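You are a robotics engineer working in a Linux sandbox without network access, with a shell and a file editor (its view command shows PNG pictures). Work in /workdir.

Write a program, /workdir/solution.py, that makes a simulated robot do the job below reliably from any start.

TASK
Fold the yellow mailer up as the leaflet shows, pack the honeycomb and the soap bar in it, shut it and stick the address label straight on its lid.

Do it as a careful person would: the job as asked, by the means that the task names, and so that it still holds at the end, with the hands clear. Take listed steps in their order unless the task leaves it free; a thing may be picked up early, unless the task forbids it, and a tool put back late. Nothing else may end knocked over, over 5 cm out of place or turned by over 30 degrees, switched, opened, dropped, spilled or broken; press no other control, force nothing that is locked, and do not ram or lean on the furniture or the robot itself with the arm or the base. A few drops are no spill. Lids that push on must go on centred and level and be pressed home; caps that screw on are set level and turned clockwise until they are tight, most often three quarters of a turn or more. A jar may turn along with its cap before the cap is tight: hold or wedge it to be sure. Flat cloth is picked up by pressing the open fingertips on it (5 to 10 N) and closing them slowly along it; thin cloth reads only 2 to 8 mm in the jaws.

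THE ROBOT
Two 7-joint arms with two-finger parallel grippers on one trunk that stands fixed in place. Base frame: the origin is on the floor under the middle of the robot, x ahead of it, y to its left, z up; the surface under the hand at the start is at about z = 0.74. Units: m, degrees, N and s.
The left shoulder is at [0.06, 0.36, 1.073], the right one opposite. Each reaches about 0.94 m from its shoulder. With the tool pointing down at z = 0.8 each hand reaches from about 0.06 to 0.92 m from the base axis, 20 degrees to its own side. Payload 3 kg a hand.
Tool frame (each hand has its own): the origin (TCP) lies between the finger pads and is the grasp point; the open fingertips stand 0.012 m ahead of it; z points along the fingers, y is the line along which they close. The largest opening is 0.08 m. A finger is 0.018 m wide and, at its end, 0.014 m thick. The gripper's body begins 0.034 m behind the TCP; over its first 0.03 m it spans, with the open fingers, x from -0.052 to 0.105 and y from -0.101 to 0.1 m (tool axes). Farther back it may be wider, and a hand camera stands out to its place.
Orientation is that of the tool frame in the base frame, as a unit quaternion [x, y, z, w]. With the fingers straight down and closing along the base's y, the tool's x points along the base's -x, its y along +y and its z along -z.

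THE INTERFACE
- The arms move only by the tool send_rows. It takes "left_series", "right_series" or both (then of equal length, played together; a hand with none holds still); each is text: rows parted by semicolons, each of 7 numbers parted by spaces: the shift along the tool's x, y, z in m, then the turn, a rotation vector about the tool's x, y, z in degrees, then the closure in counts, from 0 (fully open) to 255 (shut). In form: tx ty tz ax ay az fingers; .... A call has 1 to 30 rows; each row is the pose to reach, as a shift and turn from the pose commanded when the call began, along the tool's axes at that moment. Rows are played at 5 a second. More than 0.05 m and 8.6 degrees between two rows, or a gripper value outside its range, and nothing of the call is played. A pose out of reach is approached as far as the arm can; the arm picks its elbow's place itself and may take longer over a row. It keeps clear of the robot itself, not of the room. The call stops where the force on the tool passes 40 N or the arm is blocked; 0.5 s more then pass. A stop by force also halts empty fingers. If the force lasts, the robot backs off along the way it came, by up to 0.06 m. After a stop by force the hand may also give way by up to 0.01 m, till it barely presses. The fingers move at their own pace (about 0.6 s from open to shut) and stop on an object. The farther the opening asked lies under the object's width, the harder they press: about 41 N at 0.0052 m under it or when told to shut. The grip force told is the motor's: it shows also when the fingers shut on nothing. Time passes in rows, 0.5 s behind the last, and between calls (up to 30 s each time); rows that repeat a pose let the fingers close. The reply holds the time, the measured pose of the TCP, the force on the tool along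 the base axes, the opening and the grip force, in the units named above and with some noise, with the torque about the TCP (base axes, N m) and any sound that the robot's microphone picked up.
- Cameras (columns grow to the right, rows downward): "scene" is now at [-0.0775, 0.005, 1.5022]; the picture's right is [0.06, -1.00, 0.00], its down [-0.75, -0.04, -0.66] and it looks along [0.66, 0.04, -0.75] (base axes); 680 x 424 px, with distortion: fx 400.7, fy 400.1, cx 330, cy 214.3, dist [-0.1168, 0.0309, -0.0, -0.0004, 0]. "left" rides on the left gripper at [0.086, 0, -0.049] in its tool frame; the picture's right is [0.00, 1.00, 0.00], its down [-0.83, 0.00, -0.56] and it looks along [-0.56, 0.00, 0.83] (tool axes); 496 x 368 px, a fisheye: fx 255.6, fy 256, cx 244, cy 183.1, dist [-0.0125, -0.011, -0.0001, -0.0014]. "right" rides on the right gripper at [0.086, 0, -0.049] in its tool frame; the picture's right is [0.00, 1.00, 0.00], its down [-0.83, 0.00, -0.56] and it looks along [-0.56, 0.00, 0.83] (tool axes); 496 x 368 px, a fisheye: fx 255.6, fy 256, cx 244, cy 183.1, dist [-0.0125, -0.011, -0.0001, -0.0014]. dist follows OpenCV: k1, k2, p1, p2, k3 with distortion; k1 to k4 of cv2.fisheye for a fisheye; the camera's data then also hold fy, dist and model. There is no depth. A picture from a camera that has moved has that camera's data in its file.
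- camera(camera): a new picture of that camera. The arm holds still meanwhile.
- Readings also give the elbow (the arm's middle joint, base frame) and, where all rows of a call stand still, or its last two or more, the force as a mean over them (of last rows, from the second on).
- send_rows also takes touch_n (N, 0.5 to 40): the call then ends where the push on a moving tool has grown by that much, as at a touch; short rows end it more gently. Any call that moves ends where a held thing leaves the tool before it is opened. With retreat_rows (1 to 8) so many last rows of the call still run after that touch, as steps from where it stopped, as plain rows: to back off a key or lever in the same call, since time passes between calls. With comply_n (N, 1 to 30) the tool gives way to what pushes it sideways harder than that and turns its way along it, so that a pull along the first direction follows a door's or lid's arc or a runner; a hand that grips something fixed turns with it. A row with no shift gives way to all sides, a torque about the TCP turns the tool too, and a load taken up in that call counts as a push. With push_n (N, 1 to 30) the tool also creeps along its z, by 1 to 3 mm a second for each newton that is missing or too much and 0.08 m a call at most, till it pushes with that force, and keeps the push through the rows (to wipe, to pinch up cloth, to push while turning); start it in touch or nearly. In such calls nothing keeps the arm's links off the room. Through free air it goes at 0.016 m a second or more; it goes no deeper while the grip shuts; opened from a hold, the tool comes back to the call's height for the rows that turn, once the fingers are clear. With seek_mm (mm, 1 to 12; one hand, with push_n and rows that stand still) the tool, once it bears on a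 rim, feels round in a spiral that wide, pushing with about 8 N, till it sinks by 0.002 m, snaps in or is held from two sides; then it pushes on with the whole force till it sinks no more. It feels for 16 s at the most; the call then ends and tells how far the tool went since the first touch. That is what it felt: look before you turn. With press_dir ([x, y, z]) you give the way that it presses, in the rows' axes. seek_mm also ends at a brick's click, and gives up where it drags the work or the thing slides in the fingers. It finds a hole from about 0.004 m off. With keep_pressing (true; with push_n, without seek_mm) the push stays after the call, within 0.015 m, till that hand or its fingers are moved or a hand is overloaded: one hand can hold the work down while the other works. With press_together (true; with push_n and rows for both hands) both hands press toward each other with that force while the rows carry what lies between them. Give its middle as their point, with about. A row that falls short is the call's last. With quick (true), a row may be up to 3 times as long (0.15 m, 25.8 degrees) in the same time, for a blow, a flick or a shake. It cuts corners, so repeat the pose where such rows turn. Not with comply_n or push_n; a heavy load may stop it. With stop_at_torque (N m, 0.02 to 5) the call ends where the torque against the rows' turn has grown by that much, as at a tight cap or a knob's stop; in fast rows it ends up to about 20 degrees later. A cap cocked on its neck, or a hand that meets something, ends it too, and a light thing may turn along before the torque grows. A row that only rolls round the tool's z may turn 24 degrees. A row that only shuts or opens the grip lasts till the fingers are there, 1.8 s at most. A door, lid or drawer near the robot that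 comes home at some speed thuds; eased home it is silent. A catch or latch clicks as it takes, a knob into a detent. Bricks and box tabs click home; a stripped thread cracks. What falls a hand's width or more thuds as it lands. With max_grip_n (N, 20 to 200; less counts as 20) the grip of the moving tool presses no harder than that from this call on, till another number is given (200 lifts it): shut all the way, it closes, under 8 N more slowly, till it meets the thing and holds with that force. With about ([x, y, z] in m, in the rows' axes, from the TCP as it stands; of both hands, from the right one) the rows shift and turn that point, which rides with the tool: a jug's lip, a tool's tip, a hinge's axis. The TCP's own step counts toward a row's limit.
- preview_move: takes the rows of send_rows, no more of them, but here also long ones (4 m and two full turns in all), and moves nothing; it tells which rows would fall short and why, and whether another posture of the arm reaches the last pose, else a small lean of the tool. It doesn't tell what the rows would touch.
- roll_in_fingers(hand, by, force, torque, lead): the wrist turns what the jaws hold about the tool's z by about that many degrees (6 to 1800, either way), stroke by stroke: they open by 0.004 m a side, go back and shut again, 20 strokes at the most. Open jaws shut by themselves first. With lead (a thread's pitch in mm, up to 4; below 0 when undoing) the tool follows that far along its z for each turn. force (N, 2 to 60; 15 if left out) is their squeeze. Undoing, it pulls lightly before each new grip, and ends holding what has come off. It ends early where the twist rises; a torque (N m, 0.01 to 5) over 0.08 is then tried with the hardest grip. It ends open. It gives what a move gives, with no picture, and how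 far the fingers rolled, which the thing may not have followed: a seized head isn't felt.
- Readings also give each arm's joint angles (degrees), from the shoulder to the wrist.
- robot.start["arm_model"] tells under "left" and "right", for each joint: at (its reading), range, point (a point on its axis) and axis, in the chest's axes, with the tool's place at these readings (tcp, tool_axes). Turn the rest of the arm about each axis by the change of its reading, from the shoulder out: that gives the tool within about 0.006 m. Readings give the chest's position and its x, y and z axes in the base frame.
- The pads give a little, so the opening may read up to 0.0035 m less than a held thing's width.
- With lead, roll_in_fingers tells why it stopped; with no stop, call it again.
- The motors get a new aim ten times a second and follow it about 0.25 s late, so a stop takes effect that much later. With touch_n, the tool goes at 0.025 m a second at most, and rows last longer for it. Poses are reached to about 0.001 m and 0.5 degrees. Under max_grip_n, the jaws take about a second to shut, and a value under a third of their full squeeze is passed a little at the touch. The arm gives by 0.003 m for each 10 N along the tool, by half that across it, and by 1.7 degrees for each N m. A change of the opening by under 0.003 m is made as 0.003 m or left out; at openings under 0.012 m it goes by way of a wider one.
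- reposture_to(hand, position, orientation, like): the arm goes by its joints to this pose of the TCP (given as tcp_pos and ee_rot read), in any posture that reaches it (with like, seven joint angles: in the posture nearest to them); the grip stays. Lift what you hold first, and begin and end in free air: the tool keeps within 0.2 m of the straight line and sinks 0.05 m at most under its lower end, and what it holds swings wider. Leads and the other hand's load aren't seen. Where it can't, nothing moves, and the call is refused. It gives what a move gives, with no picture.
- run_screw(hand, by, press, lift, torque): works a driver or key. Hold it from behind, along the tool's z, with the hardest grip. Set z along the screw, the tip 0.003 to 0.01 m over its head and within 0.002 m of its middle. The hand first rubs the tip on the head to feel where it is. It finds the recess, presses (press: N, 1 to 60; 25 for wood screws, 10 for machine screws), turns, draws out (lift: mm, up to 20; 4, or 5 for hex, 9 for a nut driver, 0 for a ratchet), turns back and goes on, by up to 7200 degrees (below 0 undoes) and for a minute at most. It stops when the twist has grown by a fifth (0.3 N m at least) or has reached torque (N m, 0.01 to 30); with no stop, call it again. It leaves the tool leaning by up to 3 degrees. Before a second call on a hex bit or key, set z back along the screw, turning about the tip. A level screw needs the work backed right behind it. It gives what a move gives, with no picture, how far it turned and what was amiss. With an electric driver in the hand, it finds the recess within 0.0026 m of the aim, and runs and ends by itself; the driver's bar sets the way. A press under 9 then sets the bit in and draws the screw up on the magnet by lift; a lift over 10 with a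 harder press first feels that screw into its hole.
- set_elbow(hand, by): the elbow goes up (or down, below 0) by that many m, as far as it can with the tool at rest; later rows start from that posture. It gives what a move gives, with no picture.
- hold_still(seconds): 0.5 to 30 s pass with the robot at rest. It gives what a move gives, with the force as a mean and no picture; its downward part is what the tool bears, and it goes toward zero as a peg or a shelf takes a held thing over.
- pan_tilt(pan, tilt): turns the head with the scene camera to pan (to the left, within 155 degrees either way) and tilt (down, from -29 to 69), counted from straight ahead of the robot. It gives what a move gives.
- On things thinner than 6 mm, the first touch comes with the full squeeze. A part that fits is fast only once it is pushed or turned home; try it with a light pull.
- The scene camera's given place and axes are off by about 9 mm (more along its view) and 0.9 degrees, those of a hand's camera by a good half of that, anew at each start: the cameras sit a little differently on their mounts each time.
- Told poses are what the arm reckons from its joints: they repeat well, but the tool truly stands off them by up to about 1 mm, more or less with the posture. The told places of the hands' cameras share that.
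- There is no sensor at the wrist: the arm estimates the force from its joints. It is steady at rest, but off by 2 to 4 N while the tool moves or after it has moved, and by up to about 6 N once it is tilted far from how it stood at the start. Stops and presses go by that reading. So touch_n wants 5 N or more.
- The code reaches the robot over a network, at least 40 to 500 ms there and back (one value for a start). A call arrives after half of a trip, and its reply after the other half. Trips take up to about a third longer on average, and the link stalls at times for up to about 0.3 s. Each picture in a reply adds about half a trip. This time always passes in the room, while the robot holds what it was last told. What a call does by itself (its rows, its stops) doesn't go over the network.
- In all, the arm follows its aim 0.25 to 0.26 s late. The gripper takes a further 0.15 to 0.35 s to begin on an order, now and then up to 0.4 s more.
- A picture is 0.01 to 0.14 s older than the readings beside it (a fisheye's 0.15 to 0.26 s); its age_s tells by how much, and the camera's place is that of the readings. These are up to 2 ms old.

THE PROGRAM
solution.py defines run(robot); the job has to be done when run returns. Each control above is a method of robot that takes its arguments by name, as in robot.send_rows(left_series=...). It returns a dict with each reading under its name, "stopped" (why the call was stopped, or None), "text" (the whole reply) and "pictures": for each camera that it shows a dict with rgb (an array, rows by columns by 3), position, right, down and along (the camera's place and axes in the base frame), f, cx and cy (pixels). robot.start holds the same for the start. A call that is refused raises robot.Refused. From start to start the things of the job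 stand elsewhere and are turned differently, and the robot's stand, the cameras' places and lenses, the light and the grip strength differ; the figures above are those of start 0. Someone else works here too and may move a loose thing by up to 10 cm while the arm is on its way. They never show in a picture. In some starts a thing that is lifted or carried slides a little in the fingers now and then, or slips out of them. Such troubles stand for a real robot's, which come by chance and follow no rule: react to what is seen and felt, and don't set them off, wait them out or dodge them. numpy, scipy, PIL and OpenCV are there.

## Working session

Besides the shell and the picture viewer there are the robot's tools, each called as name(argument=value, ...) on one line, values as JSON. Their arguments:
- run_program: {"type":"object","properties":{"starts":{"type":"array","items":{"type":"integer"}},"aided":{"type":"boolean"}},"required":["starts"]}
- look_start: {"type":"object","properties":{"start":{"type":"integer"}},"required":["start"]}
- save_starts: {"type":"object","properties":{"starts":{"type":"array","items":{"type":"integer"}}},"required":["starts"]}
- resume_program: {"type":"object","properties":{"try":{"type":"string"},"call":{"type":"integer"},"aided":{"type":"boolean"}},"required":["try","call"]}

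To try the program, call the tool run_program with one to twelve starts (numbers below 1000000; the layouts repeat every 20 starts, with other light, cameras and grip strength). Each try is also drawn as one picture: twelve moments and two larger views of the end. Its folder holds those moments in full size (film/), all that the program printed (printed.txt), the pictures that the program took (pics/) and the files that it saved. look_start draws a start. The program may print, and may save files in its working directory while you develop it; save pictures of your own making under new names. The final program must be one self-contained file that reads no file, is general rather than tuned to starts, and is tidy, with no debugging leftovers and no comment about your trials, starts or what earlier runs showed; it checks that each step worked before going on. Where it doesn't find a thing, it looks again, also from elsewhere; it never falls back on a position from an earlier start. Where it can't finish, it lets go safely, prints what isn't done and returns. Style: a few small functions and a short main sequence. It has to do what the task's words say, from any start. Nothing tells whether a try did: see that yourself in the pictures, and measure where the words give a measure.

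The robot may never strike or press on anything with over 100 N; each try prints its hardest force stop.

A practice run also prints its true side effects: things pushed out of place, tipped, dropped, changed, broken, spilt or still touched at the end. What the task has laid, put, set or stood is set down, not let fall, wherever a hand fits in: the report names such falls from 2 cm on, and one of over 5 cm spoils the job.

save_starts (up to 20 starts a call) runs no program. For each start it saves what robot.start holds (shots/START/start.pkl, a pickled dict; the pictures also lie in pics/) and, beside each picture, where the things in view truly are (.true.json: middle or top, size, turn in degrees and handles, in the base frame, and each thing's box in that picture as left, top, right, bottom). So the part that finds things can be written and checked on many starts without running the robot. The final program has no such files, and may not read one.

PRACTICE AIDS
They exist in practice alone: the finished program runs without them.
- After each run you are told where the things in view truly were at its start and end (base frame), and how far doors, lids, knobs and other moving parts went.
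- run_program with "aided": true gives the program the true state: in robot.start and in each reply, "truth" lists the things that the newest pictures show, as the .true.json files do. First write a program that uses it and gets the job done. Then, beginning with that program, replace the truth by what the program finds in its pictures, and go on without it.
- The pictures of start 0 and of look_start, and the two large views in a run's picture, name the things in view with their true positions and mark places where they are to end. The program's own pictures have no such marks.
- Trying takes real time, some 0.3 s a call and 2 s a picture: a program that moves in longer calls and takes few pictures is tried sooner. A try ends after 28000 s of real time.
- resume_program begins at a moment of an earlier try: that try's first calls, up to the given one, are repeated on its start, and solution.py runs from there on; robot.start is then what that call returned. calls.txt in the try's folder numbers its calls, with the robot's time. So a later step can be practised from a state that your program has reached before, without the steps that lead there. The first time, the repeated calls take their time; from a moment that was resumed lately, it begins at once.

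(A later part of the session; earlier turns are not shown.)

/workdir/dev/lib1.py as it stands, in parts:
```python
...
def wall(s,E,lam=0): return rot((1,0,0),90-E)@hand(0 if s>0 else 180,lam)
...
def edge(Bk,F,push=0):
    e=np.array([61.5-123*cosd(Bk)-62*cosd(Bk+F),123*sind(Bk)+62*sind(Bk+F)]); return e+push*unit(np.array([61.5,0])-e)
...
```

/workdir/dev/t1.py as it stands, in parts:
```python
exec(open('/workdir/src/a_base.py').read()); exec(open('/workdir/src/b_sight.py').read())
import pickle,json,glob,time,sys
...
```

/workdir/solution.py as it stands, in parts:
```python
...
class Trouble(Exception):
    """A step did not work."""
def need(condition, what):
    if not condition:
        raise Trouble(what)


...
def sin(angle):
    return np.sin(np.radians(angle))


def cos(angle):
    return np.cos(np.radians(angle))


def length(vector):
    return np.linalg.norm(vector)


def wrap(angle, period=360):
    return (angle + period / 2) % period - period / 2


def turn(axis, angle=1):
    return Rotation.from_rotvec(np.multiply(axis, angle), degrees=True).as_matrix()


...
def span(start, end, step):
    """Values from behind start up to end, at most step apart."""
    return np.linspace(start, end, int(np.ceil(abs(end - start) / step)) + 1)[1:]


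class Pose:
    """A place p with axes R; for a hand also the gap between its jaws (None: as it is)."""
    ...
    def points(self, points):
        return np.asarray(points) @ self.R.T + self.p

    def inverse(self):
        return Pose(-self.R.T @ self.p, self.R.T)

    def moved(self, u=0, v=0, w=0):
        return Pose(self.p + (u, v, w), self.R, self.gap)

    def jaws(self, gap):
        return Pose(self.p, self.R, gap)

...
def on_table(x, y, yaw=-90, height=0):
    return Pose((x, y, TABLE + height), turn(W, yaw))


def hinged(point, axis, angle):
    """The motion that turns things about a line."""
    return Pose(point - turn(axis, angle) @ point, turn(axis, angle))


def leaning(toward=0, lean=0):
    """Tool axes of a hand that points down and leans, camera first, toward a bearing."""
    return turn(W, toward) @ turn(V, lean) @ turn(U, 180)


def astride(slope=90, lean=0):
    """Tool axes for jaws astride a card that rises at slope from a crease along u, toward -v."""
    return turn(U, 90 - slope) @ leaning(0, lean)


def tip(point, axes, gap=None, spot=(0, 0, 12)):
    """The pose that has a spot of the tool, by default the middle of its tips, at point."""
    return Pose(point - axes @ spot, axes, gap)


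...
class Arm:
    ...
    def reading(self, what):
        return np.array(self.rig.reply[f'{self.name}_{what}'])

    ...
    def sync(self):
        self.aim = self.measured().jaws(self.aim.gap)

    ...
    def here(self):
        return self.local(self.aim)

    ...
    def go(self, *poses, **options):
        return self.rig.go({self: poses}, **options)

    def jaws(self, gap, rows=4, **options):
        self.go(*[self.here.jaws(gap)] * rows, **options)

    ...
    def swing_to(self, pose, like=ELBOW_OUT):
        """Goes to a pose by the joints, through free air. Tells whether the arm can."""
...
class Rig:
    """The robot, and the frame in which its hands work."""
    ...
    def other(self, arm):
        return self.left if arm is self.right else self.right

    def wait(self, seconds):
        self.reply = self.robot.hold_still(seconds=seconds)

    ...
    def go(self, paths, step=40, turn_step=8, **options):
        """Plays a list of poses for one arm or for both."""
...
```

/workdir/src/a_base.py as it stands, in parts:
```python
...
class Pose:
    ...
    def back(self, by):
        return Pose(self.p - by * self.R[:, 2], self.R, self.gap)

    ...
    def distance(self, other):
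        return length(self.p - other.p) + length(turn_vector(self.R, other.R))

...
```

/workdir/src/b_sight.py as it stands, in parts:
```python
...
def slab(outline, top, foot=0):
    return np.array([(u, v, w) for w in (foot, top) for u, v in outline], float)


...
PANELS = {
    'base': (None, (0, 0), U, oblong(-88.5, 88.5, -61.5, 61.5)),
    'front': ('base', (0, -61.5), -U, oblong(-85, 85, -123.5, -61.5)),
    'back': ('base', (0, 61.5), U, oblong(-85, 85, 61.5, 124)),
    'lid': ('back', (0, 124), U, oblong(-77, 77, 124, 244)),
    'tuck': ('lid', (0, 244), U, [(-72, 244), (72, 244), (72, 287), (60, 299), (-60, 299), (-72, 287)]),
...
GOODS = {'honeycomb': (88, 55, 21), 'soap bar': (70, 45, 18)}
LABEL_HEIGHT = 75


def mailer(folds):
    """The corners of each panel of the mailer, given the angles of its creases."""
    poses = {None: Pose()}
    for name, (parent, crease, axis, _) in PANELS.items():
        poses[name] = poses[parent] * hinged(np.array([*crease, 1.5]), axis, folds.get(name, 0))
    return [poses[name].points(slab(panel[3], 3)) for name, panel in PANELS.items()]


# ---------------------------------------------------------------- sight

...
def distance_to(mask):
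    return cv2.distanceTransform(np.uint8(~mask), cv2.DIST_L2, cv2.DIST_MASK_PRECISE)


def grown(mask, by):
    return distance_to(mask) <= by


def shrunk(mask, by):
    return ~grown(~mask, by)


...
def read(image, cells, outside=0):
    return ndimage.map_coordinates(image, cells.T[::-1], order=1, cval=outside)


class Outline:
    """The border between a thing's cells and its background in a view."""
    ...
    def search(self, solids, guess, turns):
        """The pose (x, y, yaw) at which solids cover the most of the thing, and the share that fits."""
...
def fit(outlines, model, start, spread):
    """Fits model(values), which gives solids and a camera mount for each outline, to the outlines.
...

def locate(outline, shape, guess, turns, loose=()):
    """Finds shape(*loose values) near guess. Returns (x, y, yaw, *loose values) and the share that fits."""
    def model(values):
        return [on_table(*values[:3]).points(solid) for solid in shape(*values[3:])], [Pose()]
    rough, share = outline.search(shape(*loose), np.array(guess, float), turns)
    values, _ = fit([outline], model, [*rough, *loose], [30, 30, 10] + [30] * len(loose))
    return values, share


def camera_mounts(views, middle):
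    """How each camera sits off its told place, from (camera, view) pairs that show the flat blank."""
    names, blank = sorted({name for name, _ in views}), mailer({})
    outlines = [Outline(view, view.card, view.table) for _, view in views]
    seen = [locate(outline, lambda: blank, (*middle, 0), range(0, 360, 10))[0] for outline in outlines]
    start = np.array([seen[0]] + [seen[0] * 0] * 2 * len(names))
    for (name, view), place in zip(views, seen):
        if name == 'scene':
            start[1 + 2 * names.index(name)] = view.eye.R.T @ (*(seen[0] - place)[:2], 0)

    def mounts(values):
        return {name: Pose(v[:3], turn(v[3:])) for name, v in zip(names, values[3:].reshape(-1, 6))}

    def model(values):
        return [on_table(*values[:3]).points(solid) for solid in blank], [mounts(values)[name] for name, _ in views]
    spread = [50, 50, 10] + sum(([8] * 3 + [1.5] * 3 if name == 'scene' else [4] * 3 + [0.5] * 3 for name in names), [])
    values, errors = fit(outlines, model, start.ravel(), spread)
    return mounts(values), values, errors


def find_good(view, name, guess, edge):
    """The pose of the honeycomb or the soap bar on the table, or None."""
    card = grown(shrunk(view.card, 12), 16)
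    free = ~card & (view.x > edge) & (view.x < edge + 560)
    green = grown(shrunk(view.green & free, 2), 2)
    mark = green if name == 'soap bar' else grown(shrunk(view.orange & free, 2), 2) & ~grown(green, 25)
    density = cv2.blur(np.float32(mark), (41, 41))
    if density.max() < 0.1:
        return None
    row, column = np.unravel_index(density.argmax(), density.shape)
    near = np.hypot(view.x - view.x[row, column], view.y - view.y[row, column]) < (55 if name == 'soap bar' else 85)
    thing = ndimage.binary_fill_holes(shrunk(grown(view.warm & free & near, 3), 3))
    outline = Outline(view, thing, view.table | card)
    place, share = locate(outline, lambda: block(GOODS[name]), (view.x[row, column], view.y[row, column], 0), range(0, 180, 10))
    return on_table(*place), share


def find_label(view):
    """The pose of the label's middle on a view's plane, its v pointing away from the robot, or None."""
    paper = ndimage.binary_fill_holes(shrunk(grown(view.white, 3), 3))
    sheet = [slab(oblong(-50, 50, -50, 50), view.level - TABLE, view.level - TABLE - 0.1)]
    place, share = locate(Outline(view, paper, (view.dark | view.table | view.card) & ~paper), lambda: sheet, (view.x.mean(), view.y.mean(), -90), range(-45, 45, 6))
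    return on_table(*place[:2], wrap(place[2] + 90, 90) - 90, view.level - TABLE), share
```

```bash
cd /workdir && python3 - <<'E'
import re
s=open('src/b_sight.py').read()
old=s[s.index('def mailer(folds):'):s.index('# ---------------------------------------------------------------- sight')]
new='''def panel_poses(folds):
    """How each panel has moved from where it lies in the flat blank, given the angles of the creases."""
    poses = {None: Pose()}
    for name, (parent, crease, axis, _) in PANELS.items():
        poses[name] = poses[parent] * hinged(np.array([*crease, 1.5]), axis, folds.get(name, 0))
    return poses


def mailer(folds):
    """The corners of each panel of the mailer."""
    poses = panel_poses(folds)
    return [poses[name].points(slab(panel[3], 3)) for name, panel in PANELS.items()]


'''
s=s.replace(old,new)
old=s[s.index('def locate(outline'):s.index('def camera_mounts')]
new='''def locate(outlines, shape, guess, turns, loose=()):
    """Finds shape(*loose values) near guess. Returns (x, y, yaw, *loose values) and the share that fits."""
    def model(values):
        return [on_table(*values[:3]).points(solid) for solid in shape(*values[3:])], [Pose()] * len(outlines)
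    rough, share = outlines[0].search(shape(*loose), np.array(guess, float), turns)
    values, _ = fit(outlines, model, [*rough, *loose], [30, 30, 10] + [30] * len(loose))
    return values, share


'''
s=s.replace(old,new)
s=s.replace("seen = [locate(outline, lambda","seen = [locate([outline], lambda")
s=s.replace("place, share = locate(outline, lambda: block","place, share = locate([outline], lambda: block")
s=s.replace("locate(Outline(view, paper, (view.dark | view.table | view.card) & ~paper), lambda","locate([Outline(view, paper, (view.dark | view.table | view.card) & ~paper)], lambda")
s=s.replace("def find_good(view, name, guess, edge):","def find_good(view, name, edge):")
s=s.replace("    return on_table(*place), share\n","    return on_table(*place[:2], wrap(place[2] + 60, 180) - 60), share\n")
open('src/b_sight.py','w').write(s)
E
grep -h '"label feeder"' shots/2/pics/*.true.json | python3 -c "
import sys,json
for l in sys.stdin: print([t for t in json.loads(l)['things'] if 'label' in t['name']])"
cat > src/d_find.py <<'E'
# ---------------------------------------------------------------- finding things

REST = tip((520, 420, 330), leaning())
LOOKOUT = tip((180, 0, 240), leaning())


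def rise(rig, height, *arms):
    rig.go({arm: [arm.here.moved(w=max(0, height - arm.here.p[2]))] for arm in arms or rig.arms})


def rest(rig, *arms):
    """Takes hands up and out to the sides, where they hide nothing."""
    rise(rig, 240, *arms)
    rig.go({arm: [arm.at(on_table(0, 0), REST)] for arm in arms or rig.arms})


def blank_in_sight(rig):
    view = rig.view('scene', (600, 50), 550)
    place, share = locate([Outline(view, view.card, view.table)], lambda: mailer({}), (600, 50, 0), range(0, 360, 10))
    need(share > 0.6, 'the flat blank is not in sight')
    return on_table(*place)


def calibrate(rig):
    """Looks at the flat blank from seven places and learns how the cameras really sit."""
    before = blank_in_sight(rig)
    middle, views = before.points((0, 60, 0))[:2], []
    for arm in rig.arms:
        for bearing in (-70, -10, 50):
            lookout = tip((105 * cos(bearing), 105 * sin(bearing), 280), leaning(bearing))
            arm.go(arm.at(on_table(min(middle[0], 620), middle[1]), lookout))
            views.append((arm.name, rig.view(arm.name, middle, 340)))
        rest(rig, arm)
    need(before.distance(blank_in_sight(rig)) < 4, 'the blank does not lie still')
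    mounts, place, errors = camera_mounts(views + [('scene', rig.view('scene', middle, 340))], middle)
    need(np.median(np.abs(np.concatenate(errors))) < 1.5, 'the cameras disagree')
    rig.mounts, rig.box = mounts, on_table(*place[:3])


def measure_table(rig):
    """Finds the table's near edge and left end, and how far the label feeder stands in."""
    def filled(counts):
        return np.flatnonzero(counts > 0.4 * np.percentile(counts, 80))
    under = rig.view('scene', (600, 150), 550, -TOP_THICKNESS)
    rig.edge = under.x[0, filled(under.table.sum(0))[0]]
    top = rig.view('scene', (rig.edge + 250, 500), 250)
    rig.left_end = top.y[filled(top.table.sum(1))[-1], 0]
    rig.feeder_side = look_for_label(rig).points(slab(FEEDER, 0))[:, 1].max()


def survey(rig):
    rig.reply = rig.robot.pan_tilt(pan=0, tilt=52)
    rise(rig, 330)
    for arm in rig.arms:
        need(arm.swing_to(REST), 'an arm cannot get out of the way')
    persist(rig, calibrate)
    measure_table(rig)


def persist(rig, step, *details, tries=3):
    """Runs a step; if it fails, lets go and runs it afresh."""
    for _ in range(tries - 1):
        try:
            return step(rig, *details)
        except Trouble:
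            let_go(rig)
    return step(rig, *details)


def let_go(rig):
    """Opens the jaws a little and draws both hands back."""
    for arm in rig.arms:
        arm.sync()
        arm.jaws(min(80, arm.opening + 15))
        arm.go(arm.here.back(50), step=10)
    rest(rig)


def look_for_label(rig):
    label, share = find_label(rig.view('scene', (rig.edge + 170, -340), 260, LABEL_HEIGHT))
    need(share > 0.7, 'the label is not in sight')
    return label


def look_for_good(rig, name):
    found = find_good(rig.view('scene', (rig.edge + 280, 340), 340, 15), name, rig.edge)
    need(found, f'the {name} is not in sight')
    return found[0]


def sight(rig, cameras, folds, loose=()):
    """Finds the mailer near where it was. Returns its pose and the angles of the loose creases."""
    views = [rig.view(camera, rig.box.points((0, 60, 0)), 380) for camera in cameras]
    values, share = locate([Outline(view, view.card, view.table) for view in views],
                           lambda *angles: mailer({**folds, **dict(zip(loose, angles))}),
                           (*rig.box.p[:2], rig.box.yaw), range(-40, 41, 5), [folds[name] for name in loose])
    need(share > 0.3, 'the mailer is not in sight')
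    return on_table(*values[:3]), values[3:]


def look(rig, folds, loose=()):
    """Finds the mailer with all three cameras, the hands above its sides."""
    rise(rig, 240)
    x, y, _ = rig.box.points((0, 40, 0))
    rig.go({arm: [arm.at(on_table(min(x, 650), y), LOOKOUT)] for arm in rig.arms})
    rig.box, angles = sight(rig, ('scene', 'left', 'right'), folds, loose)
    return angles


def need_unmoved(rig, folds):
    need(sight(rig, ['scene'], folds)[0].distance(rig.box) < 10, 'the mailer has been moved')


E
cat > src/e_room.py <<'E'
# ---------------------------------------------------------------- making room

def station(rig, side):
    """Where the mailer stands while a hand (1 right, -1 left) works beside it."""
    return on_table(np.clip(560, rig.edge + 90, rig.edge + 320), max(rig.feeder_side + (400 if side > 0 else 270), 0))


def good_grip(arm, good, name, lean=0, lift=0, gap=None):
    return arm.at(good, tip((0, 0, GOODS[name][2] - 10 + lift), leaning(0, lean), gap))


def easy_lean(arm, good, name):
    """The lean along a good that brings it within easy reach."""
    return min((0, -20, 20), key=lambda lean: max(230, abs(arm.reach(good_grip(arm, good, name, lean).back(200)) - 520)))


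def pick(rig, name):
    """The left hand takes a good by its sides. Returns where the good lay and how the hand leans."""
    arm, good = rig.left, look_for_good(rig, name)
    lean = easy_lean(arm, good, name)
    arm.go(good_grip(arm, good, name, lean, 200, 80), good_grip(arm, good, name, lean, 100))
    found = find_good(rig.view('left', good.p, 170, 15), name, rig.edge)
    need(found and length(found[0].p - good.p) < 25, f'the {name} is not where it was')
    good = on_table(*found[0].p[:2], good.yaw + wrap(found[0].yaw - good.yaw, 180))
    arm.go(good_grip(arm, good, name, lean, 30), step=20)
    arm.go(good_grip(arm, good, name, lean), touch_n=10)
    arm.jaws(0, 8, max_grip_n=20)
    need(abs(arm.opening - GOODS[name][1]) < 6, f'the {name} is not in the jaws')
    return good, lean


def release_good(arm, pose):
    arm.go(pose, step=6)
    arm.jaws(arm.opening + 8)
    arm.go(arm.here.moved(w=100), step=20, max_grip_n=200)


def park(rig, name):
    """Sets a good down left of the mailer's ways, unless it lies there already."""
    arm, goods = rig.left, {other: look_for_good(rig, other) for other in GOODS}
    good = goods.pop(name)
    y = min(max(station(rig, 1).p[1] + 230, station(rig, -1).p[1] + 335) + 45, rig.left_end - 45)
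    if good.p[1] > y - 10 and abs(good.yaw) < 15 and easy_lean(arm, good, name) == 0:
        return
    spots = [on_table(max(rig.edge + 70, 450) + ahead, y, 0) for ahead in (0, 120, 240)]
    spot = next(spot for spot in spots if all(length(spot.p - other.p) > 115 for other in goods.values()))
    good, lean = pick(rig, name)
    arm.go(good_grip(arm, good, name, lean, 28), good_grip(arm, spot, name, lean, 28), step=20)
    release_good(arm, good_grip(arm, spot, name, lean))
    rest(rig, arm)
    need(length(look_for_good(rig, name).p - spot.p) < 20, f'the {name} is not where it was put')


def park_goods(rig):
    for name in sorted(GOODS, key=lambda name: -look_for_good(rig, name).p[1]):
        persist(rig, park, name)


def presser(u, v, w, toward=0, lean=22):
    """A shut hand with the low edge of its tips at a point."""
    return tip((u, v, w), leaning(toward, lean), 0, (9, 0, 12))


def drag_grip(rig, way, twist):
    """Where on the blank, in its frame, the two hands best press to take it along a way."""
    card = np.zeros((700, 700), np.uint8)
    for *_, outline in PANELS.values():
        cv2.fillPoly(card, [np.int32(outline) + 350], 1)
    margin = distance_to(~shrunk(grown(card > 0, 3), 3))

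    def cost(grip):
        ends = grip.points([(-105, 0, 0), (105, 0, 0)])
        spots = np.array([place.points(ends)[:, :2] for place in way])
        reach = np.linalg.norm(spots - [arm.shoulder for arm in rig.arms], axis=2)
        return (30 * max(0, 22 - read(margin, ends[:, :2] + 350).min()) + 30 * max(0, rig.edge + 30 - spots[..., 0].min())
                + max(150, np.abs(reach - 500).max()) + length(grip.p - (0, 60, 0)) / 5)
    return min((Pose((u, v, 0), turn(W, -90 - twist / 2 - rig.box.yaw)) for u in range(-60, 61, 10) for v in range(-20, 141, 10)), key=cost)


def drag(rig, way, twist):
    """Two fingertips press the flat blank and take it through the poses of a way."""
    grip = drag_grip(rig, [rig.box] + way, twist)

    def play(places, heights, step):
        rig.go({arm: [arm.at(place * grip, presser(105, 0, w, 0, 12)) for place in places for w in heights] for arm in rig.arms}, step)
    play([rig.box], (120, 25), 30)
    play([rig.box], (-3,), 5)
    need_unmoved(rig, {})
    play(way, (-3,), 10)
    rig.box = way[-1]
    play([rig.box], (25,), 10)


def lay_out(rig):
    """Turns the blank so that its front wall faces the robot and juts out over the table's edge."""
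    y = station(rig, -1).p[1]
    goal = on_table(min(rig.edge + 101, max(560, rig.edge + 45)), y)
    for _ in range(8):
        look(rig, {})
        twist = wrap(goal.yaw - rig.box.yaw)
        if abs(twist) < 2.5 and abs(goal.p[0] - rig.box.p[0]) < 6 and abs(goal.p[1] - rig.box.p[1]) < 15:
            return
        if abs(twist) < 12:
            drag(rig, [goal], twist)
            continue
        stroke = twist / np.ceil(abs(twist) / 80)
        way = [on_table(np.clip(600, rig.edge + 180, rig.edge + 250), y, rig.box.yaw + angle) * Pose((0, -60, 0))
               for angle in (0, *span(0, stroke, 4))]
        drag(rig, way + [goal.moved(15)] * (stroke == twist), stroke)
    raise Trouble('the blank does not follow the hands')


E
cat > src/f_walls.py <<'E'
# ---------------------------------------------------------------- front and back walls

GRIP_DEPTH = 36


def wall_grip(u, depth, slope, lean=0, gap=None, tilt=0, slack=0):
    """Jaws on the front wall, depth off its crease, with the base tilted up about the back crease."""
    crease = np.array([u, 61.5 - (123 - slack) * cos(tilt), 1.5 + (123 - slack) * sin(tilt)])
    return Pose(crease + depth * np.array([0, -cos(slope), sin(slope)]), astride(slope, lean), gap)


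def lifting_pad(share, push, depth=10):
    """The open hand whose near pad bears on the front wall's edge, a share of the way up."""
    tilt, slope = 39 * share, 39 * share + 14 * share ** 0.5
    arm = np.array([0, -123 * cos(tilt) - 62 * cos(slope), 123 * sin(tilt) + 62 * sin(slope)])
    return tip((30, 61.5, 1.5) + arm * (1 - push / length(arm)), astride(75 - 20 * share), 80, (0, 40, 12 - depth))


def need_card(arm, what):
    need(1 < arm.opening < 6, f'the {what} is not in the jaws')


def slide(rig, arm, place):
    """Takes the mailer along by the hand that holds it."""
    grip, rig.box = arm.here, place
    arm.go(grip.moved(w=1), grip, step=12)


def take_front_wall(rig):
    """The left hand holds the lid down; the right lifts the front wall by its edge and grips it."""
    lifter, holder = rig.right, rig.left
    lay_out(rig)
    rig.go({holder: [presser(-30, 190, 120), presser(-30, 190, 15)],
            lifter: [lifting_pad(0, -8).moved(w=w) for w in (120, 25)]}, 30)
    holder.go(presser(-30, 190, -4), step=4)
    need_unmoved(rig, {})
    lifter.go(lifting_pad(0, -8), lifting_pad(0, 5.5), step=4)
    lifter.go(*[lifting_pad(share, 5.5 * (1 - share ** 2)) for share in (0.01, 0.04, *span(0, 1, 0.1))], step=12)
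    lifter.go(lifting_pad(1, 0, 33), step=6)
    for gap in (64, 48, 32, 20, 10):
        lifter.jaws(gap, 1)
    lifter.jaws(0)
    need_card(lifter, 'front wall')
    lifter.go(*[wall_grip(30, GRIP_DEPTH, 60, tilt=tilt) for tilt in span(57, 0, 5)], step=15)
    holder.go(presser(-30, 190, 40), step=10)


def fold_walls(rig):
    """Swings the base over onto the lid to crease the back wall, and back; then creases the front wall."""
    lifter, holder = rig.right, rig.left

    def swing(start, end, slack):
        lifter.go(*[wall_grip(30, GRIP_DEPTH, 60 + 0.4 * tilt, tilt=tilt, slack=slack) for tilt in span(start, end, 5)], step=15)
    holder.go(presser(100, 180, 100, 20))
    slide(rig, lifter, on_table(np.clip(470, rig.edge - 30, rig.edge + 170), rig.box.p[1]))
    holder.go(presser(55, 210, 60, 45, 30), presser(55, 210, 12, 45, 30), step=20)
    holder.go(presser(55, 210, -3, 45, 30), step=4)
    swing(0, 105, 3)
    holder.go(presser(55, 210, 30, 45, 30), presser(200, 210, 150, 45, 30), presser(330, 100, 260), step=20)
    swing(105, 135, 4)
    rig.wait(10)
    swing(135, 0, 2)
    slide(rig, lifter, station(rig, 1))
    lifter.go(wall_grip(30, GRIP_DEPTH, 112))
    rig.wait(10)
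    lifter.go(wall_grip(30, GRIP_DEPTH, 63))
    need_card(lifter, 'front wall')
    lifter.jaws(33)
    lifter.go(lifter.here.back(70), step=20)
    look(rig, {'front': 63, 'back': 65, 'lid': -5}, ('front', 'back', 'lid'))


E
cat > src/m_main.py <<'E'
# ---------------------------------------------------------------- the job

def steps():
    return [('find the things', survey),
            ('make room', park_goods),
            ('lift the front wall', take_front_wall),
            ('fold the front and back walls', fold_walls)]


def run(robot):
    rig, todo = Rig(robot), steps()
    try:
        while todo:
            todo[0][1](rig)
            todo.pop(0)
    except (Trouble, robot.Refused) as trouble:
        print(f'Stopped: {trouble}. Not done:', ', '.join(name for name, _ in todo))
        let_go(rig)
E
cat > src/z_debug.py <<'E'


# ---------------------------------------------------------------- dev only
import pickle, base64, sys, traceback, time
SHORT={'front wall':'F','back wall':'B','left front ear':'lfe','right front ear':'rfe','left back ear':'lbe','right back ear':'rbe','left outer wall':'Lo','left wall top':'Lt','left inner wall':'Li','right outer wall':'Ro','right wall top':'Rt','right inner wall':'Ri','lid':'lid','left lid wing':'lw','right lid wing':'rw','tuck flap':'tuck'}
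D={'rig':None,'n':0,'log':None,'prev':{}}
def log(*a):
    if D['log'] is None: D['log']=open('log.txt','w')
    print(*a,file=D['log'],flush=True)
def ints(x,k=0): return ','.join('%.*f'%(k,v) for v in x)
def where():
    skip={'call','where','send','go','jaws','wait','picture','view','run','_run','persist','step','<listcomp>','<dictcomp>','feel','wrapped','set_elbow','play','rise'}
    return '<'.join(['%s:%d'%(f.name,f.lineno) for f in traceback.extract_stack()[::-1] if f.name not in skip and 'solution' in f.filename][:2])
class Spy:
    def __init__(s,r):
        s._r=r; s.start=dict(r.start); s.Refused=r.Refused
        s.start.setdefault('arm_model',{'left':{'point':[[.06,.36,0]]},'right':{'point':[[.06,-.36,0]]}})
    def __getattr__(s,name):
        def call(**kw):
            D['n']+=1
            try: r=getattr(s._r,name)(**kw)
            except s._r.Refused as e: log(D['n'],name,where(),'REFUSED',e); raise
            D['pending']=(D['n'],name,where(),r)
            if name!='send_rows': flush()
            return r
        return call
def flush():
    if not D.get('pending'): return
    n,name,wh,r=D.pop('pending'); rig=D['rig']; s='%d %s %s'%(n,{'send_rows':'','hold_still':'wait'}.get(name,name),wh)
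    if 'left_tcp_pos' in r and name!='hold_still':
        keep=rig.reply; rig.reply=r
        for a in rig.arms:
            q=a.reading('joint angles'); lim=np.minimum(q-[-164,-99,-164,6,-164,-33,-209],[164,99,164,174,164,179,119]-q)
            if np.abs(a.lag).max()>1.2 and name=='send_rows': s+=' %slag(%s)'%(a.name[0],ints(a.lag))
            if lim.min()<8 or q[5]<8: s+=' %sq(%s)'%(a.name[0],ints(q))
            if abs(a.opening-D['prev'].get(a.name,0))>1.5: s+=' %so=%.1f'%(a.name[0],a.opening); D['prev'][a.name]=a.opening
        rig.reply=keep
    T={t['name']:t for t in r.get('truth',[])}; D.setdefault('T',{}).update(T); D['now']=T
    for k,v in SHORT.items():
        t=T.get('yellow mailer '+k)
        if t and abs(t['now']-D['prev'].get(v,0))>1.9: s+=' %s=%.0f'%(v,t['now']); D['prev'][v]=t['now']
    m=T.get('yellow mailer')
    if m:
        e=np.r_[rig.box.inverse().points(np.array(m['centre'])*1000),wrap(m['yaw']-rig.box.yaw),m['tilt']]
        if np.abs(e-D['prev'].get('e',0)).max()>1.5: s+=' box(%s)'%ints(e); D['prev']['e']=e
    ex=[l for l in r.get('text','').split('\n') if l and not l.startswith(('t:','left_','right_','chest','head','left joints allow','right joints allow','stops so far','picture'))]
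    if ex and name not in('camera','preview_move'): s+=' ! '+' / '.join(ex)[:260]
    log(s)
def wrap_fn(owner,name,after):
    f=getattr(owner,name) if owner else globals()[name]
    def wrapped(*a,**k):
        try: r=f(*a,**k)
        except Trouble as e:
            flush()
            if not getattr(e,'seen',0): e.seen=1; log('TROUBLE',e,where())
            raise
        after(r,*a); return r
    setattr(owner,name,wrapped) if owner else globals().update({name:wrapped})
wrap_fn(Rig,'__init__',lambda r,rig,robot:(D.update(rig=rig),restore(rig)))
wrap_fn(Rig,'send',lambda r,*a:flush())
wrap_fn(None,'need',lambda *a:None)
def err(name,P):
    t=D.get('T',{}).get(name)
    return '' if not t else 'err %s %.1f'%(ints(P.p[:2]-np.array(t['centre'][:2])*1000,1),wrap(P.yaw-t['yaw'],180))
wrap_fn(None,'sight',lambda r,rig,cams,*a:log('  sight',len(cams),ints([*r[0].p[:2],r[0].yaw],1),err('yellow mailer',r[0]),ints(r[1]),'share %.2f'%D['share']))
wrap_fn(None,'locate',lambda r,*a:D.update(share=r[1]))
wrap_fn(None,'find_good',lambda r,v,name,*a:log('  good',name,r and (ints([*r[0].p[:2],r[0].yaw]),err(name,r[0]),round(r[1],2))))
wrap_fn(None,'find_label',lambda r,*a:log('  label',ints([*r[0].p[:2],r[0].yaw]),err('address label',r[0]),round(r[1],2)))
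wrap_fn(None,'measure_table',lambda r,rig:log('  table',rig.edge,rig.left_end,round(rig.feeder_side)))
def plain(x):
    if isinstance(x,Pose): return ('P',x.p.tolist(),x.R.tolist(),None if x.gap is None else float(x.gap))
    if isinstance(x,dict): return {k:plain(v) for k,v in x.items()}
    return x.tolist() if hasattr(x,'tolist') else x
def unplain(x):
    if isinstance(x,tuple) and x[:1]==('P',): return Pose(x[1],np.array(x[2]),x[3])
    return {k:unplain(v) for k,v in x.items()} if isinstance(x,dict) else x
def dump(rig): return plain({'rig':{k:v for k,v in vars(rig).items() if k not in('robot','reply','arms','left','right')},'aims':{a.name:a.aim for a in rig.arms}})
def restore(rig):
    if STATE:
        s=unplain(STATE); vars(rig).update(s['rig']); D['n']=CALL
        for a in rig.arms: a.aim=s['aims'][a.name]
_steps=steps
def steps():
    def mk(i,f):
        def step(rig):
            log('STEP',i,D['n'],'t%.0f'%rig.reply['t'],'real%.0f'%(time.time()-T0)); open('states.txt','a').write(repr((i,D['n'],dump(rig)))+'\n')
            if i>LAST: raise SystemExit
            try: f(rig)
            except Trouble as e:
                print('step',i,'call',D['n'],e)
                if HALT: raise SystemExit
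                raise
        return step
    return [(n,mk(i,f)) for i,(n,f) in enumerate(_steps()+[('end',lambda rig:None)]) if i>=FIRST]
_run=run; T0=time.time()
def run(robot):
    try: _run(Spy(robot))
    except SystemExit: pass
E
cat > dev/build.py <<'E'
"""build.py [final] | [last=N] [run=NNN_startK first=I] [halt=0] [extra=file]"""
import sys,glob
A=dict(a.split('=') for a in sys.argv[1:] if '=' in a)
s=''.join(open(f).read() for f in sorted(glob.glob('/workdir/src/[a-m]_*.py')))
if 'final' not in sys.argv:
    first,call,state=0,0,None
    if 'run' in A:
        d=glob.glob('/workdir/runs/'+A['run']+'*')[0]; first=int(A['first'])
        _,call,state=[x for x in map(eval,open(d+'/states.txt')) if x[0]==first][0]; print(d,'call',call)
    if 'extra' in A: s+='\n\n'+open(A['extra']).read()
    s+='\nFIRST,LAST,CALL,HALT,STATE=%r\n'%((first,int(A.get('last',99)),call,int(A.get('halt',1)),state),)+open('/workdir/src/z_debug.py').read()
open('/workdir/solution.py','w').write(s); compile(s,'solution.py','exec')
E
```

```text
[{'name': 'address label', 'centre': [0.599, -0.35, 0.815], 'size': [0.1, 0.1, 0.0], 'yaw': -78.0, 'tilt': 0, 'foot_top_z': [0.814, 0.816], 'box': [-31, 170, 0, 214]}, {'name': 'label feeder', 'centre': [0.631, -0.343, 0.777], 'size': [0.12, 0.118, 0.075], 'yaw': -78.0, 'tilt': 0, 'foot_top_z': [0.74, 0.815], 'box': [-26, 164, 26, 230]}]
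[{'name': 'address label', 'centre': [0.599, -0.35, 0.815], 'size': [0.1, 0.1, 0.0], 'yaw': -78.0, 'tilt': 0, 'foot_top_z': [0.814, 0.816], 'box': [28, 8, 134, 120]}, {'name': 'label feeder', 'centre': [0.631, -0.343, 0.777], 'size': [0.12, 0.118, 0.075], 'yaw': -78.0, 'tilt': 0, 'foot_top_z': [0.74, 0.815], 'box': [35, 23, 163, 144]}]
[{'name': 'address label', 'centre': [0.599, -0.35, 0.815], 'size': [0.1, 0.1, 0.0], 'yaw': -78.0, 'tilt': 0, 'foot_top_z': [0.814, 0.816], 'box': [441, 222, 490, 253]}, {'name': 'label feeder', 'centre': [0.631, -0.343, 0.777], 'size': [0.12, 0.118, 0.075], 'yaw': -78.0, 'tilt': 0, 'foot_top_z': [0.74, 0.815], 'box': [428, 212, 487, 262]}]
```

```bash
cd /workdir && sed -i 's/^LABEL_HEIGHT = 75$/FEEDER = oblong(-60, 60, -50, 92)  # seen from above, about the middle of its label\nLABEL_HEIGHT, TOP_THICKNESS = 75, 33/' src/b_sight.py && python3 dev/build.py && python3 -c "
import solution" && echo ok
```

```text
ok
```

run_program(starts=[0,1,3], aided=true)

```text
start 0: the program ran to its end; ended at 199 s after 139 calls; force stops 0; side effects: hp box front is still touched; hp box lid is still touched; picture: runs/074_start0/film.png
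truly, at the start (base frame, m): yellow mailer middle [0.515, 0.03, 0.741], turned -97.0 degrees; honeycomb middle [0.651, 0.3, 0.75], turned 115.0 degrees; yellow mailer inside top [0.519, 0.029, 0.743], turned -97.0 degrees; soap bar middle [0.652, 0.439, 0.749], turned 99.0 degrees; address label middle [0.5, -0.268, 0.815], turned -104.0 degrees; yellow mailer left inner wall middle [0.539, 0.218, 0.741], turned to 0.0 degrees (shut 90.0, open 0.0); yellow mailer left wall top middle [0.535, 0.184, 0.741], turned to 0.0 degrees (shut 90.0, open 0.0); yellow mailer left outer wall middle [0.53, 0.149, 0.741], turned to 0.0 degrees (shut 90.0, open 0.0); yellow mailer right front ear middle [0.409, -0.069, 0.741], turned to -0.0 degrees (shut 90.0, open 0.0); yellow mailer left front ear middle [0.438, 0.153, 0.741], turned to -0.0 degrees (shut 90.0, open 0.0); yellow mailer right outer wall middle [0.499, -0.089, 0.741], turned to 0.0 degrees (shut 90.0, open 0.0); yellow mailer front wall middle [0.423, 0.042, 0.741], turned to 0.0 degrees (shut 90.0, open 0.0); yellow mailer left back ear middle [0.62, 0.13, 0.741], turned to 0.0 degrees (shut 90.0, open 0.0); yellow mailer right wall top middle [0.494, -0.124, 0.741], turned to 0.0 degrees (shut 90.0, open 0.0); yellow mailer right inner wall middle [0.49, -0.158, 0.741], turned to 0.0 degrees (shut 90.0, open 0.0); yellow mailer right back ear middle [0.591, -0.093, 0.741], turned to 0.0 degrees (shut 90.0, open 0.0)
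truly, at the end (base frame, m): yellow mailer middle [0.508, 0.069, 0.817], turned -90.0 degrees; honeycomb middle [0.573, 0.48, 0.75], turned -180.0 degrees; yellow mailer inside top [0.512, 0.069, 0.815], turned -90.0 degrees; soap bar middle [0.452, 0.479, 0.749], turned -180.0 degrees; address label middle [0.5, -0.268, 0.815], turned -104.0 degrees; yellow mailer front wall middle [0.441, 0.069, 0.88], turned to -13.7 degrees (shut 90.0, open 0.0); yellow mailer lid middle [0.665, 0.068, 0.741], turned to 29.0 degrees (shut 90.0, open 0.0); yellow mailer right lid wing middle [0.666, -0.032, 0.742], turned to 0.2 degrees (shut 90.0, open 0.0); yellow mailer right front ear middle [0.441, -0.044, 0.879], turned to 0.0 degrees (shut 90.0, open 0.0); yellow mailer tuck flap middle [0.753, 0.068, 0.742], turned to 0.0 degrees (shut 90.0, open 0.0); yellow mailer back wall middle [0.578, 0.069, 0.757], turned to 18.2 degrees (shut 90.0, open 0.0); yellow mailer right back ear middle [0.576, -0.044, 0.757], turned to 0.0 degrees (shut 90.0, open 0.0); yellow mailer right outer wall middle [0.508, -0.051, 0.817], turned to -0.1 degrees (shut 90.0, open 0.0); yellow mailer left lid wing middle [0.666, 0.169, 0.742], turned to 0.2 degrees (shut 90.0, open 0.0); yellow mailer left front ear middle [0.442, 0.181, 0.879], turned to 0.0 degrees (shut 90.0, open 0.0); yellow mailer right wall top middle [0.508, -0.086, 0.817], turned to 0.0 degrees (shut 90.0, open 0.0)
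truly, parts that move: yellow mailer left inner wall turns from 90 (shut) to 0 (open) degrees: 0 at the start, 0 to 0 on the way, 0 at the end; yellow mailer left wall top turns from 90 (shut) to 0 (open) degrees: 0 at the start, 0 to 0.1 on the way, 0.1 at the end; yellow mailer left outer wall turns from 90 (shut) to 0 (open) degrees: 0 at the start, 0 to 0 on the way, 0 at the end; yellow mailer right front ear turns from 90 (shut) to 0 (open) degrees: -0 at the start, -0 to -0 on the way, 0 at the end; yellow mailer left front ear turns from 90 (shut) to 0 (open) degrees: -0 at the start, -0 to -0 on the way, 0 at the end; yellow mailer right outer wall turns from 90 (shut) to 0 (open) degrees: 0 at the start, -0.1 to 0 on the way, -0.1 at the end; yellow mailer front wall turns from 90 (shut) to 0 (open) degrees: 0 at the start, -13.7 to 3.3 on the way, -13.7 at the end; yellow mailer left back ear turns from 90 (shut) to 0 (open) degrees: 0 at the start, 0 to 0 on the way, 0 at the end
step 2 call 139 the front wall is not in the jaws

start 1: the program crashed; ended at 124 s after 85 calls; force stops 0; side effects: none; picture: runs/074_start1/film.png
truly, at the start (base frame, m): yellow mailer middle [0.741, 0.043, 0.741], turned 73.0 degrees; honeycomb middle [0.585, 0.31, 0.75], turned -69.0 degrees; yellow mailer inside top [0.737, 0.044, 0.743], turned 73.0 degrees; soap bar middle [0.689, 0.407, 0.749], turned 11.0 degrees; address label middle [0.682, -0.403, 0.815], turned -54.0 degrees; yellow mailer right lid wing middle [0.593, 0.194, 0.741], turned to 0.0 degrees (shut 90.0, open 0.0); yellow mailer right back ear middle [0.686, 0.178, 0.741], turned to 0.0 degrees (shut 90.0, open 0.0); yellow mailer left inner wall middle [0.685, -0.137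, 0.741], turned to 0.0 degrees (shut 90.0, open 0.0); yellow mailer left wall top middle [0.695, -0.105, 0.741], turned to 0.0 degrees (shut 90.0, open 0.0); yellow mailer left outer wall middle [0.706, -0.071, 0.741], turned to 0.0 degrees (shut 90.0, open 0.0); yellow mailer tuck flap middle [0.481, 0.123, 0.741], turned to -0.0 degrees (shut 90.0, open 0.0); yellow mailer lid middle [0.565, 0.098, 0.741], turned to -0.0 degrees (shut 90.0, open 0.0); yellow mailer left back ear middle [0.62, -0.037, 0.741], turned to 0.0 degrees (shut 90.0, open 0.0); yellow mailer left front ear middle [0.796, -0.091, 0.741], turned to -0.0 degrees (shut 90.0, open 0.0); yellow mailer right inner wall middle [0.797, 0.224, 0.741], turned to 0.0 degrees (shut 90.0, open 0.0); yellow mailer right wall top middle [0.787, 0.191, 0.741], turned to 0.0 degrees (shut 90.0, open 0.0)
truly, at the end (base frame, m): yellow mailer middle [0.741, 0.043, 0.741], turned 73.0 degrees; honeycomb middle [0.832, 0.379, 0.75], turned 0.0 degrees; yellow mailer inside top [0.737, 0.044, 0.743], turned 73.0 degrees; soap bar middle [0.689, 0.407, 0.749], turned 11.0 degrees; address label middle [0.682, -0.403, 0.815], turned -54.0 degrees; yellow mailer left inner wall middle [0.685, -0.137, 0.741], turned to 0.0 degrees (shut 90.0, open 0.0); yellow mailer left wall top middle [0.695, -0.105, 0.741], turned to 0.0 degrees (shut 90.0, open 0.0); yellow mailer right back ear middle [0.686, 0.178, 0.741], turned to 0.0 degrees (shut 90.0, open 0.0); yellow mailer right lid wing middle [0.593, 0.194, 0.741], turned to 0.0 degrees (shut 90.0, open 0.0); yellow mailer left outer wall middle [0.706, -0.071, 0.741], turned to 0.0 degrees (shut 90.0, open 0.0); yellow mailer left back ear middle [0.62, -0.037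, 0.741], turned to 0.0 degrees (shut 90.0, open 0.0); yellow mailer right wall top middle [0.787, 0.191, 0.741], turned to 0.0 degrees (shut 90.0, open 0.0); yellow mailer right inner wall middle [0.797, 0.224, 0.741], turned to 0.0 degrees (shut 90.0, open 0.0); yellow mailer right outer wall middle [0.776, 0.158, 0.741], turned to 0.0 degrees (shut 90.0, open 0.0); yellow mailer left front ear middle [0.796, -0.091, 0.741], turned to -0.0 degrees (shut 90.0, open 0.0); yellow mailer lid middle [0.565, 0.098, 0.741], turned to -0.0 degrees (shut 90.0, open 0.0)
truly, parts that move: yellow mailer right lid wing turns from 90 (shut) to 0 (open) degrees: 0 at the start, 0 to 0 on the way, 0 at the end; yellow mailer right back ear turns from 90 (shut) to 0 (open) degrees: 0 at the start, 0 to 0 on the way, 0 at the end; yellow mailer left inner wall turns from 90 (shut) to 0 (open) degrees: 0 at the start, 0 to 0 on the way, 0 at the end; yellow mailer left wall top turns from 90 (shut) to 0 (open) degrees: 0 at the start, 0 to 0 on the way, 0 at the end; yellow mailer left outer wall turns from 90 (shut) to 0 (open) degrees: 0 at the start, 0 to 0 on the way, 0 at the end; yellow mailer tuck flap turns from 90 (shut) to 0 (open) degrees: -0 at the start, -0 to -0 on the way, -0 at the end; yellow mailer lid turns from 90 (shut) to 0 (open) degrees: -0 at the start, -0 to -0 on the way, -0 at the end; yellow mailer left back ear turns from 90 (shut) to 0 (open) degrees: 0 at the start, 0 to 0 on the way, 0 at the end
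Traceback (most recent call last):
  File "solution.py", line 942, in run
    try: _run(Spy(robot))
         ~~~~^^^^^^^^^^^^
  File "solution.py", line 839, in run
    todo[0][1](rig)
    ~~~~~~~~~~^^^^^
  File "solution.py", line 933, in step
    try: f(rig)
         ~^^^^^
  File "solution.py", line 785, in take_front_wall
    lay_out(rig)
    ~~~~~~~^^^^^
  File "solution.py", line 750, in lay_out
    drag(rig, way + [goal.moved(15)] * (stroke == twist), stroke)
                    ~~~~~~~~~~~~~~~~~^~~~~~~~~~~~~~~~~~~
TypeError: can't multiply sequence by non-int of type 'numpy.bool'

start 3: the program crashed; ended at 194 s after 134 calls; force stops 0; side effects: none; picture: runs/074_start3/film.png
truly, at the start (base frame, m): yellow mailer middle [0.463, 0.006, 0.741], turned 155.0 degrees; honeycomb middle [0.333, 0.35, 0.75], turned -176.0 degrees; yellow mailer inside top [0.461, 0.002, 0.743], turned 155.0 degrees; soap bar middle [0.503, 0.334, 0.749], turned 92.0 degrees; address label middle [0.457, -0.348, 0.815], turned -68.0 degrees; yellow mailer left back ear middle [0.527, -0.124, 0.741], turned to 0.0 degrees (shut 90.0, open 0.0); yellow mailer left inner wall middle [0.635, -0.073, 0.741], turned to 0.0 degrees (shut 90.0, open 0.0); yellow mailer left wall top middle [0.604, -0.059, 0.741], turned to 0.0 degrees (shut 90.0, open 0.0); yellow mailer left outer wall middle [0.572, -0.044, 0.741], turned to 0.0 degrees (shut 90.0, open 0.0); yellow mailer left lid wing middle [0.477, -0.204, 0.741], turned to 0.0 degrees (shut 90.0, open 0.0); yellow mailer front wall middle [0.502, 0.09, 0.741], turned to 0.0 degrees (shut 90.0, open 0.0); label feeder middle [0.488, -0.335, 0.777], turned -68.0 degrees; yellow mailer right front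 ear middle [0.4, 0.136, 0.741], turned to -0.0 degrees (shut 90.0, open 0.0); yellow mailer left front ear middle [0.604, 0.042, 0.741], turned to -0.0 degrees (shut 90.0, open 0.0); yellow mailer back wall middle [0.424, -0.079, 0.741], turned to -0.0 degrees (shut 90.0, open 0.0); yellow mailer lid middle [0.386, -0.161, 0.741], turned to -0.0 degrees (shut 90.0, open 0.0)
truly, at the end (base frame, m): yellow mailer middle [0.463, 0.006, 0.741], turned 155.0 degrees; honeycomb middle [0.692, 0.418, 0.75], turned -180.0 degrees; yellow mailer inside top [0.461, 0.002, 0.743], turned 155.0 degrees; soap bar middle [0.452, 0.42, 0.749], turned 180.0 degrees; address label middle [0.457, -0.348, 0.815], turned -68.0 degrees; label feeder middle [0.488, -0.335, 0.777], turned -68.0 degrees; yellow mailer left lid wing middle [0.477, -0.204, 0.741], turned to 0.0 degrees (shut 90.0, open 0.0); yellow mailer right front ear middle [0.4, 0.136, 0.741], turned to -0.0 degrees (shut 90.0, open 0.0); yellow mailer lid middle [0.386, -0.161, 0.741], turned to -0.0 degrees (shut 90.0, open 0.0); yellow mailer front wall middle [0.502, 0.09, 0.741], turned to 0.0 degrees (shut 90.0, open 0.0); yellow mailer tuck flap middle [0.349, -0.241, 0.741], turned to -0.0 degrees (shut 90.0, open 0.0); yellow mailer left back ear middle [0.527, -0.124, 0.741], turned to 0.0 degrees (shut 90.0, open 0.0); yellow mailer right outer wall middle [0.354, 0.056, 0.741], turned to 0.0 degrees (shut 90.0, open 0.0); yellow mailer back wall middle [0.424, -0.079, 0.741], turned to -0.0 degrees (shut 90.0, open 0.0); yellow mailer right wall top middle [0.323, 0.071, 0.741], turned to 0.0 degrees (shut 90.0, open 0.0); yellow mailer right inner wall middle [0.291, 0.085, 0.741], turned to 0.0 degrees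 (shut 90.0, open 0.0)
truly, parts that move: yellow mailer left back ear turns from 90 (shut) to 0 (open) degrees: 0 at the start, 0 to 0 on the way, 0 at the end; yellow mailer left inner wall turns from 90 (shut) to 0 (open) degrees: 0 at the start, 0 to 0 on the way, 0 at the end; yellow mailer left wall top turns from 90 (shut) to 0 (open) degrees: 0 at the start, 0 to 0 on the way, 0 at the end; yellow mailer left outer wall turns from 90 (shut) to 0 (open) degrees: 0 at the start, 0 to 0 on the way, 0 at the end; yellow mailer left lid wing turns from 90 (shut) to 0 (open) degrees: 0 at the start, 0 to 0 on the way, 0 at the end; yellow mailer front wall turns from 90 (shut) to 0 (open) degrees: 0 at the start, 0 to 0 on the way, 0 at the end; yellow mailer right front ear turns from 90 (shut) to 0 (open) degrees: -0 at the start, -0 to -0 on the way, -0 at the end; yellow mailer left front ear turns from 90 (shut) to 0 (open) degrees: -0 at the start, -0 to -0 on the way, -0 at the end
Traceback (most recent call last):
  File "solution.py", line 942, in run
    try: _run(Spy(robot))
         ~~~~^^^^^^^^^^^^
  File "solution.py", line 839, in run
    todo[0][1](rig)
    ~~~~~~~~~~^^^^^
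  File "solution.py", line 933, in step
    try: f(rig)
         ~^^^^^
  File "solution.py", line 785, in take_front_wall
    lay_out(rig)
    ~~~~~~~^^^^^
  File "solution.py", line 750, in lay_out
    drag(rig, way + [goal.moved(15)] * (stroke == twist), stroke)
                    ~~~~~~~~~~~~~~~~~^~~~~~~~~~~~~~~~~~~
TypeError: can't multiply sequence by non-int of type 'numpy.bool'
```

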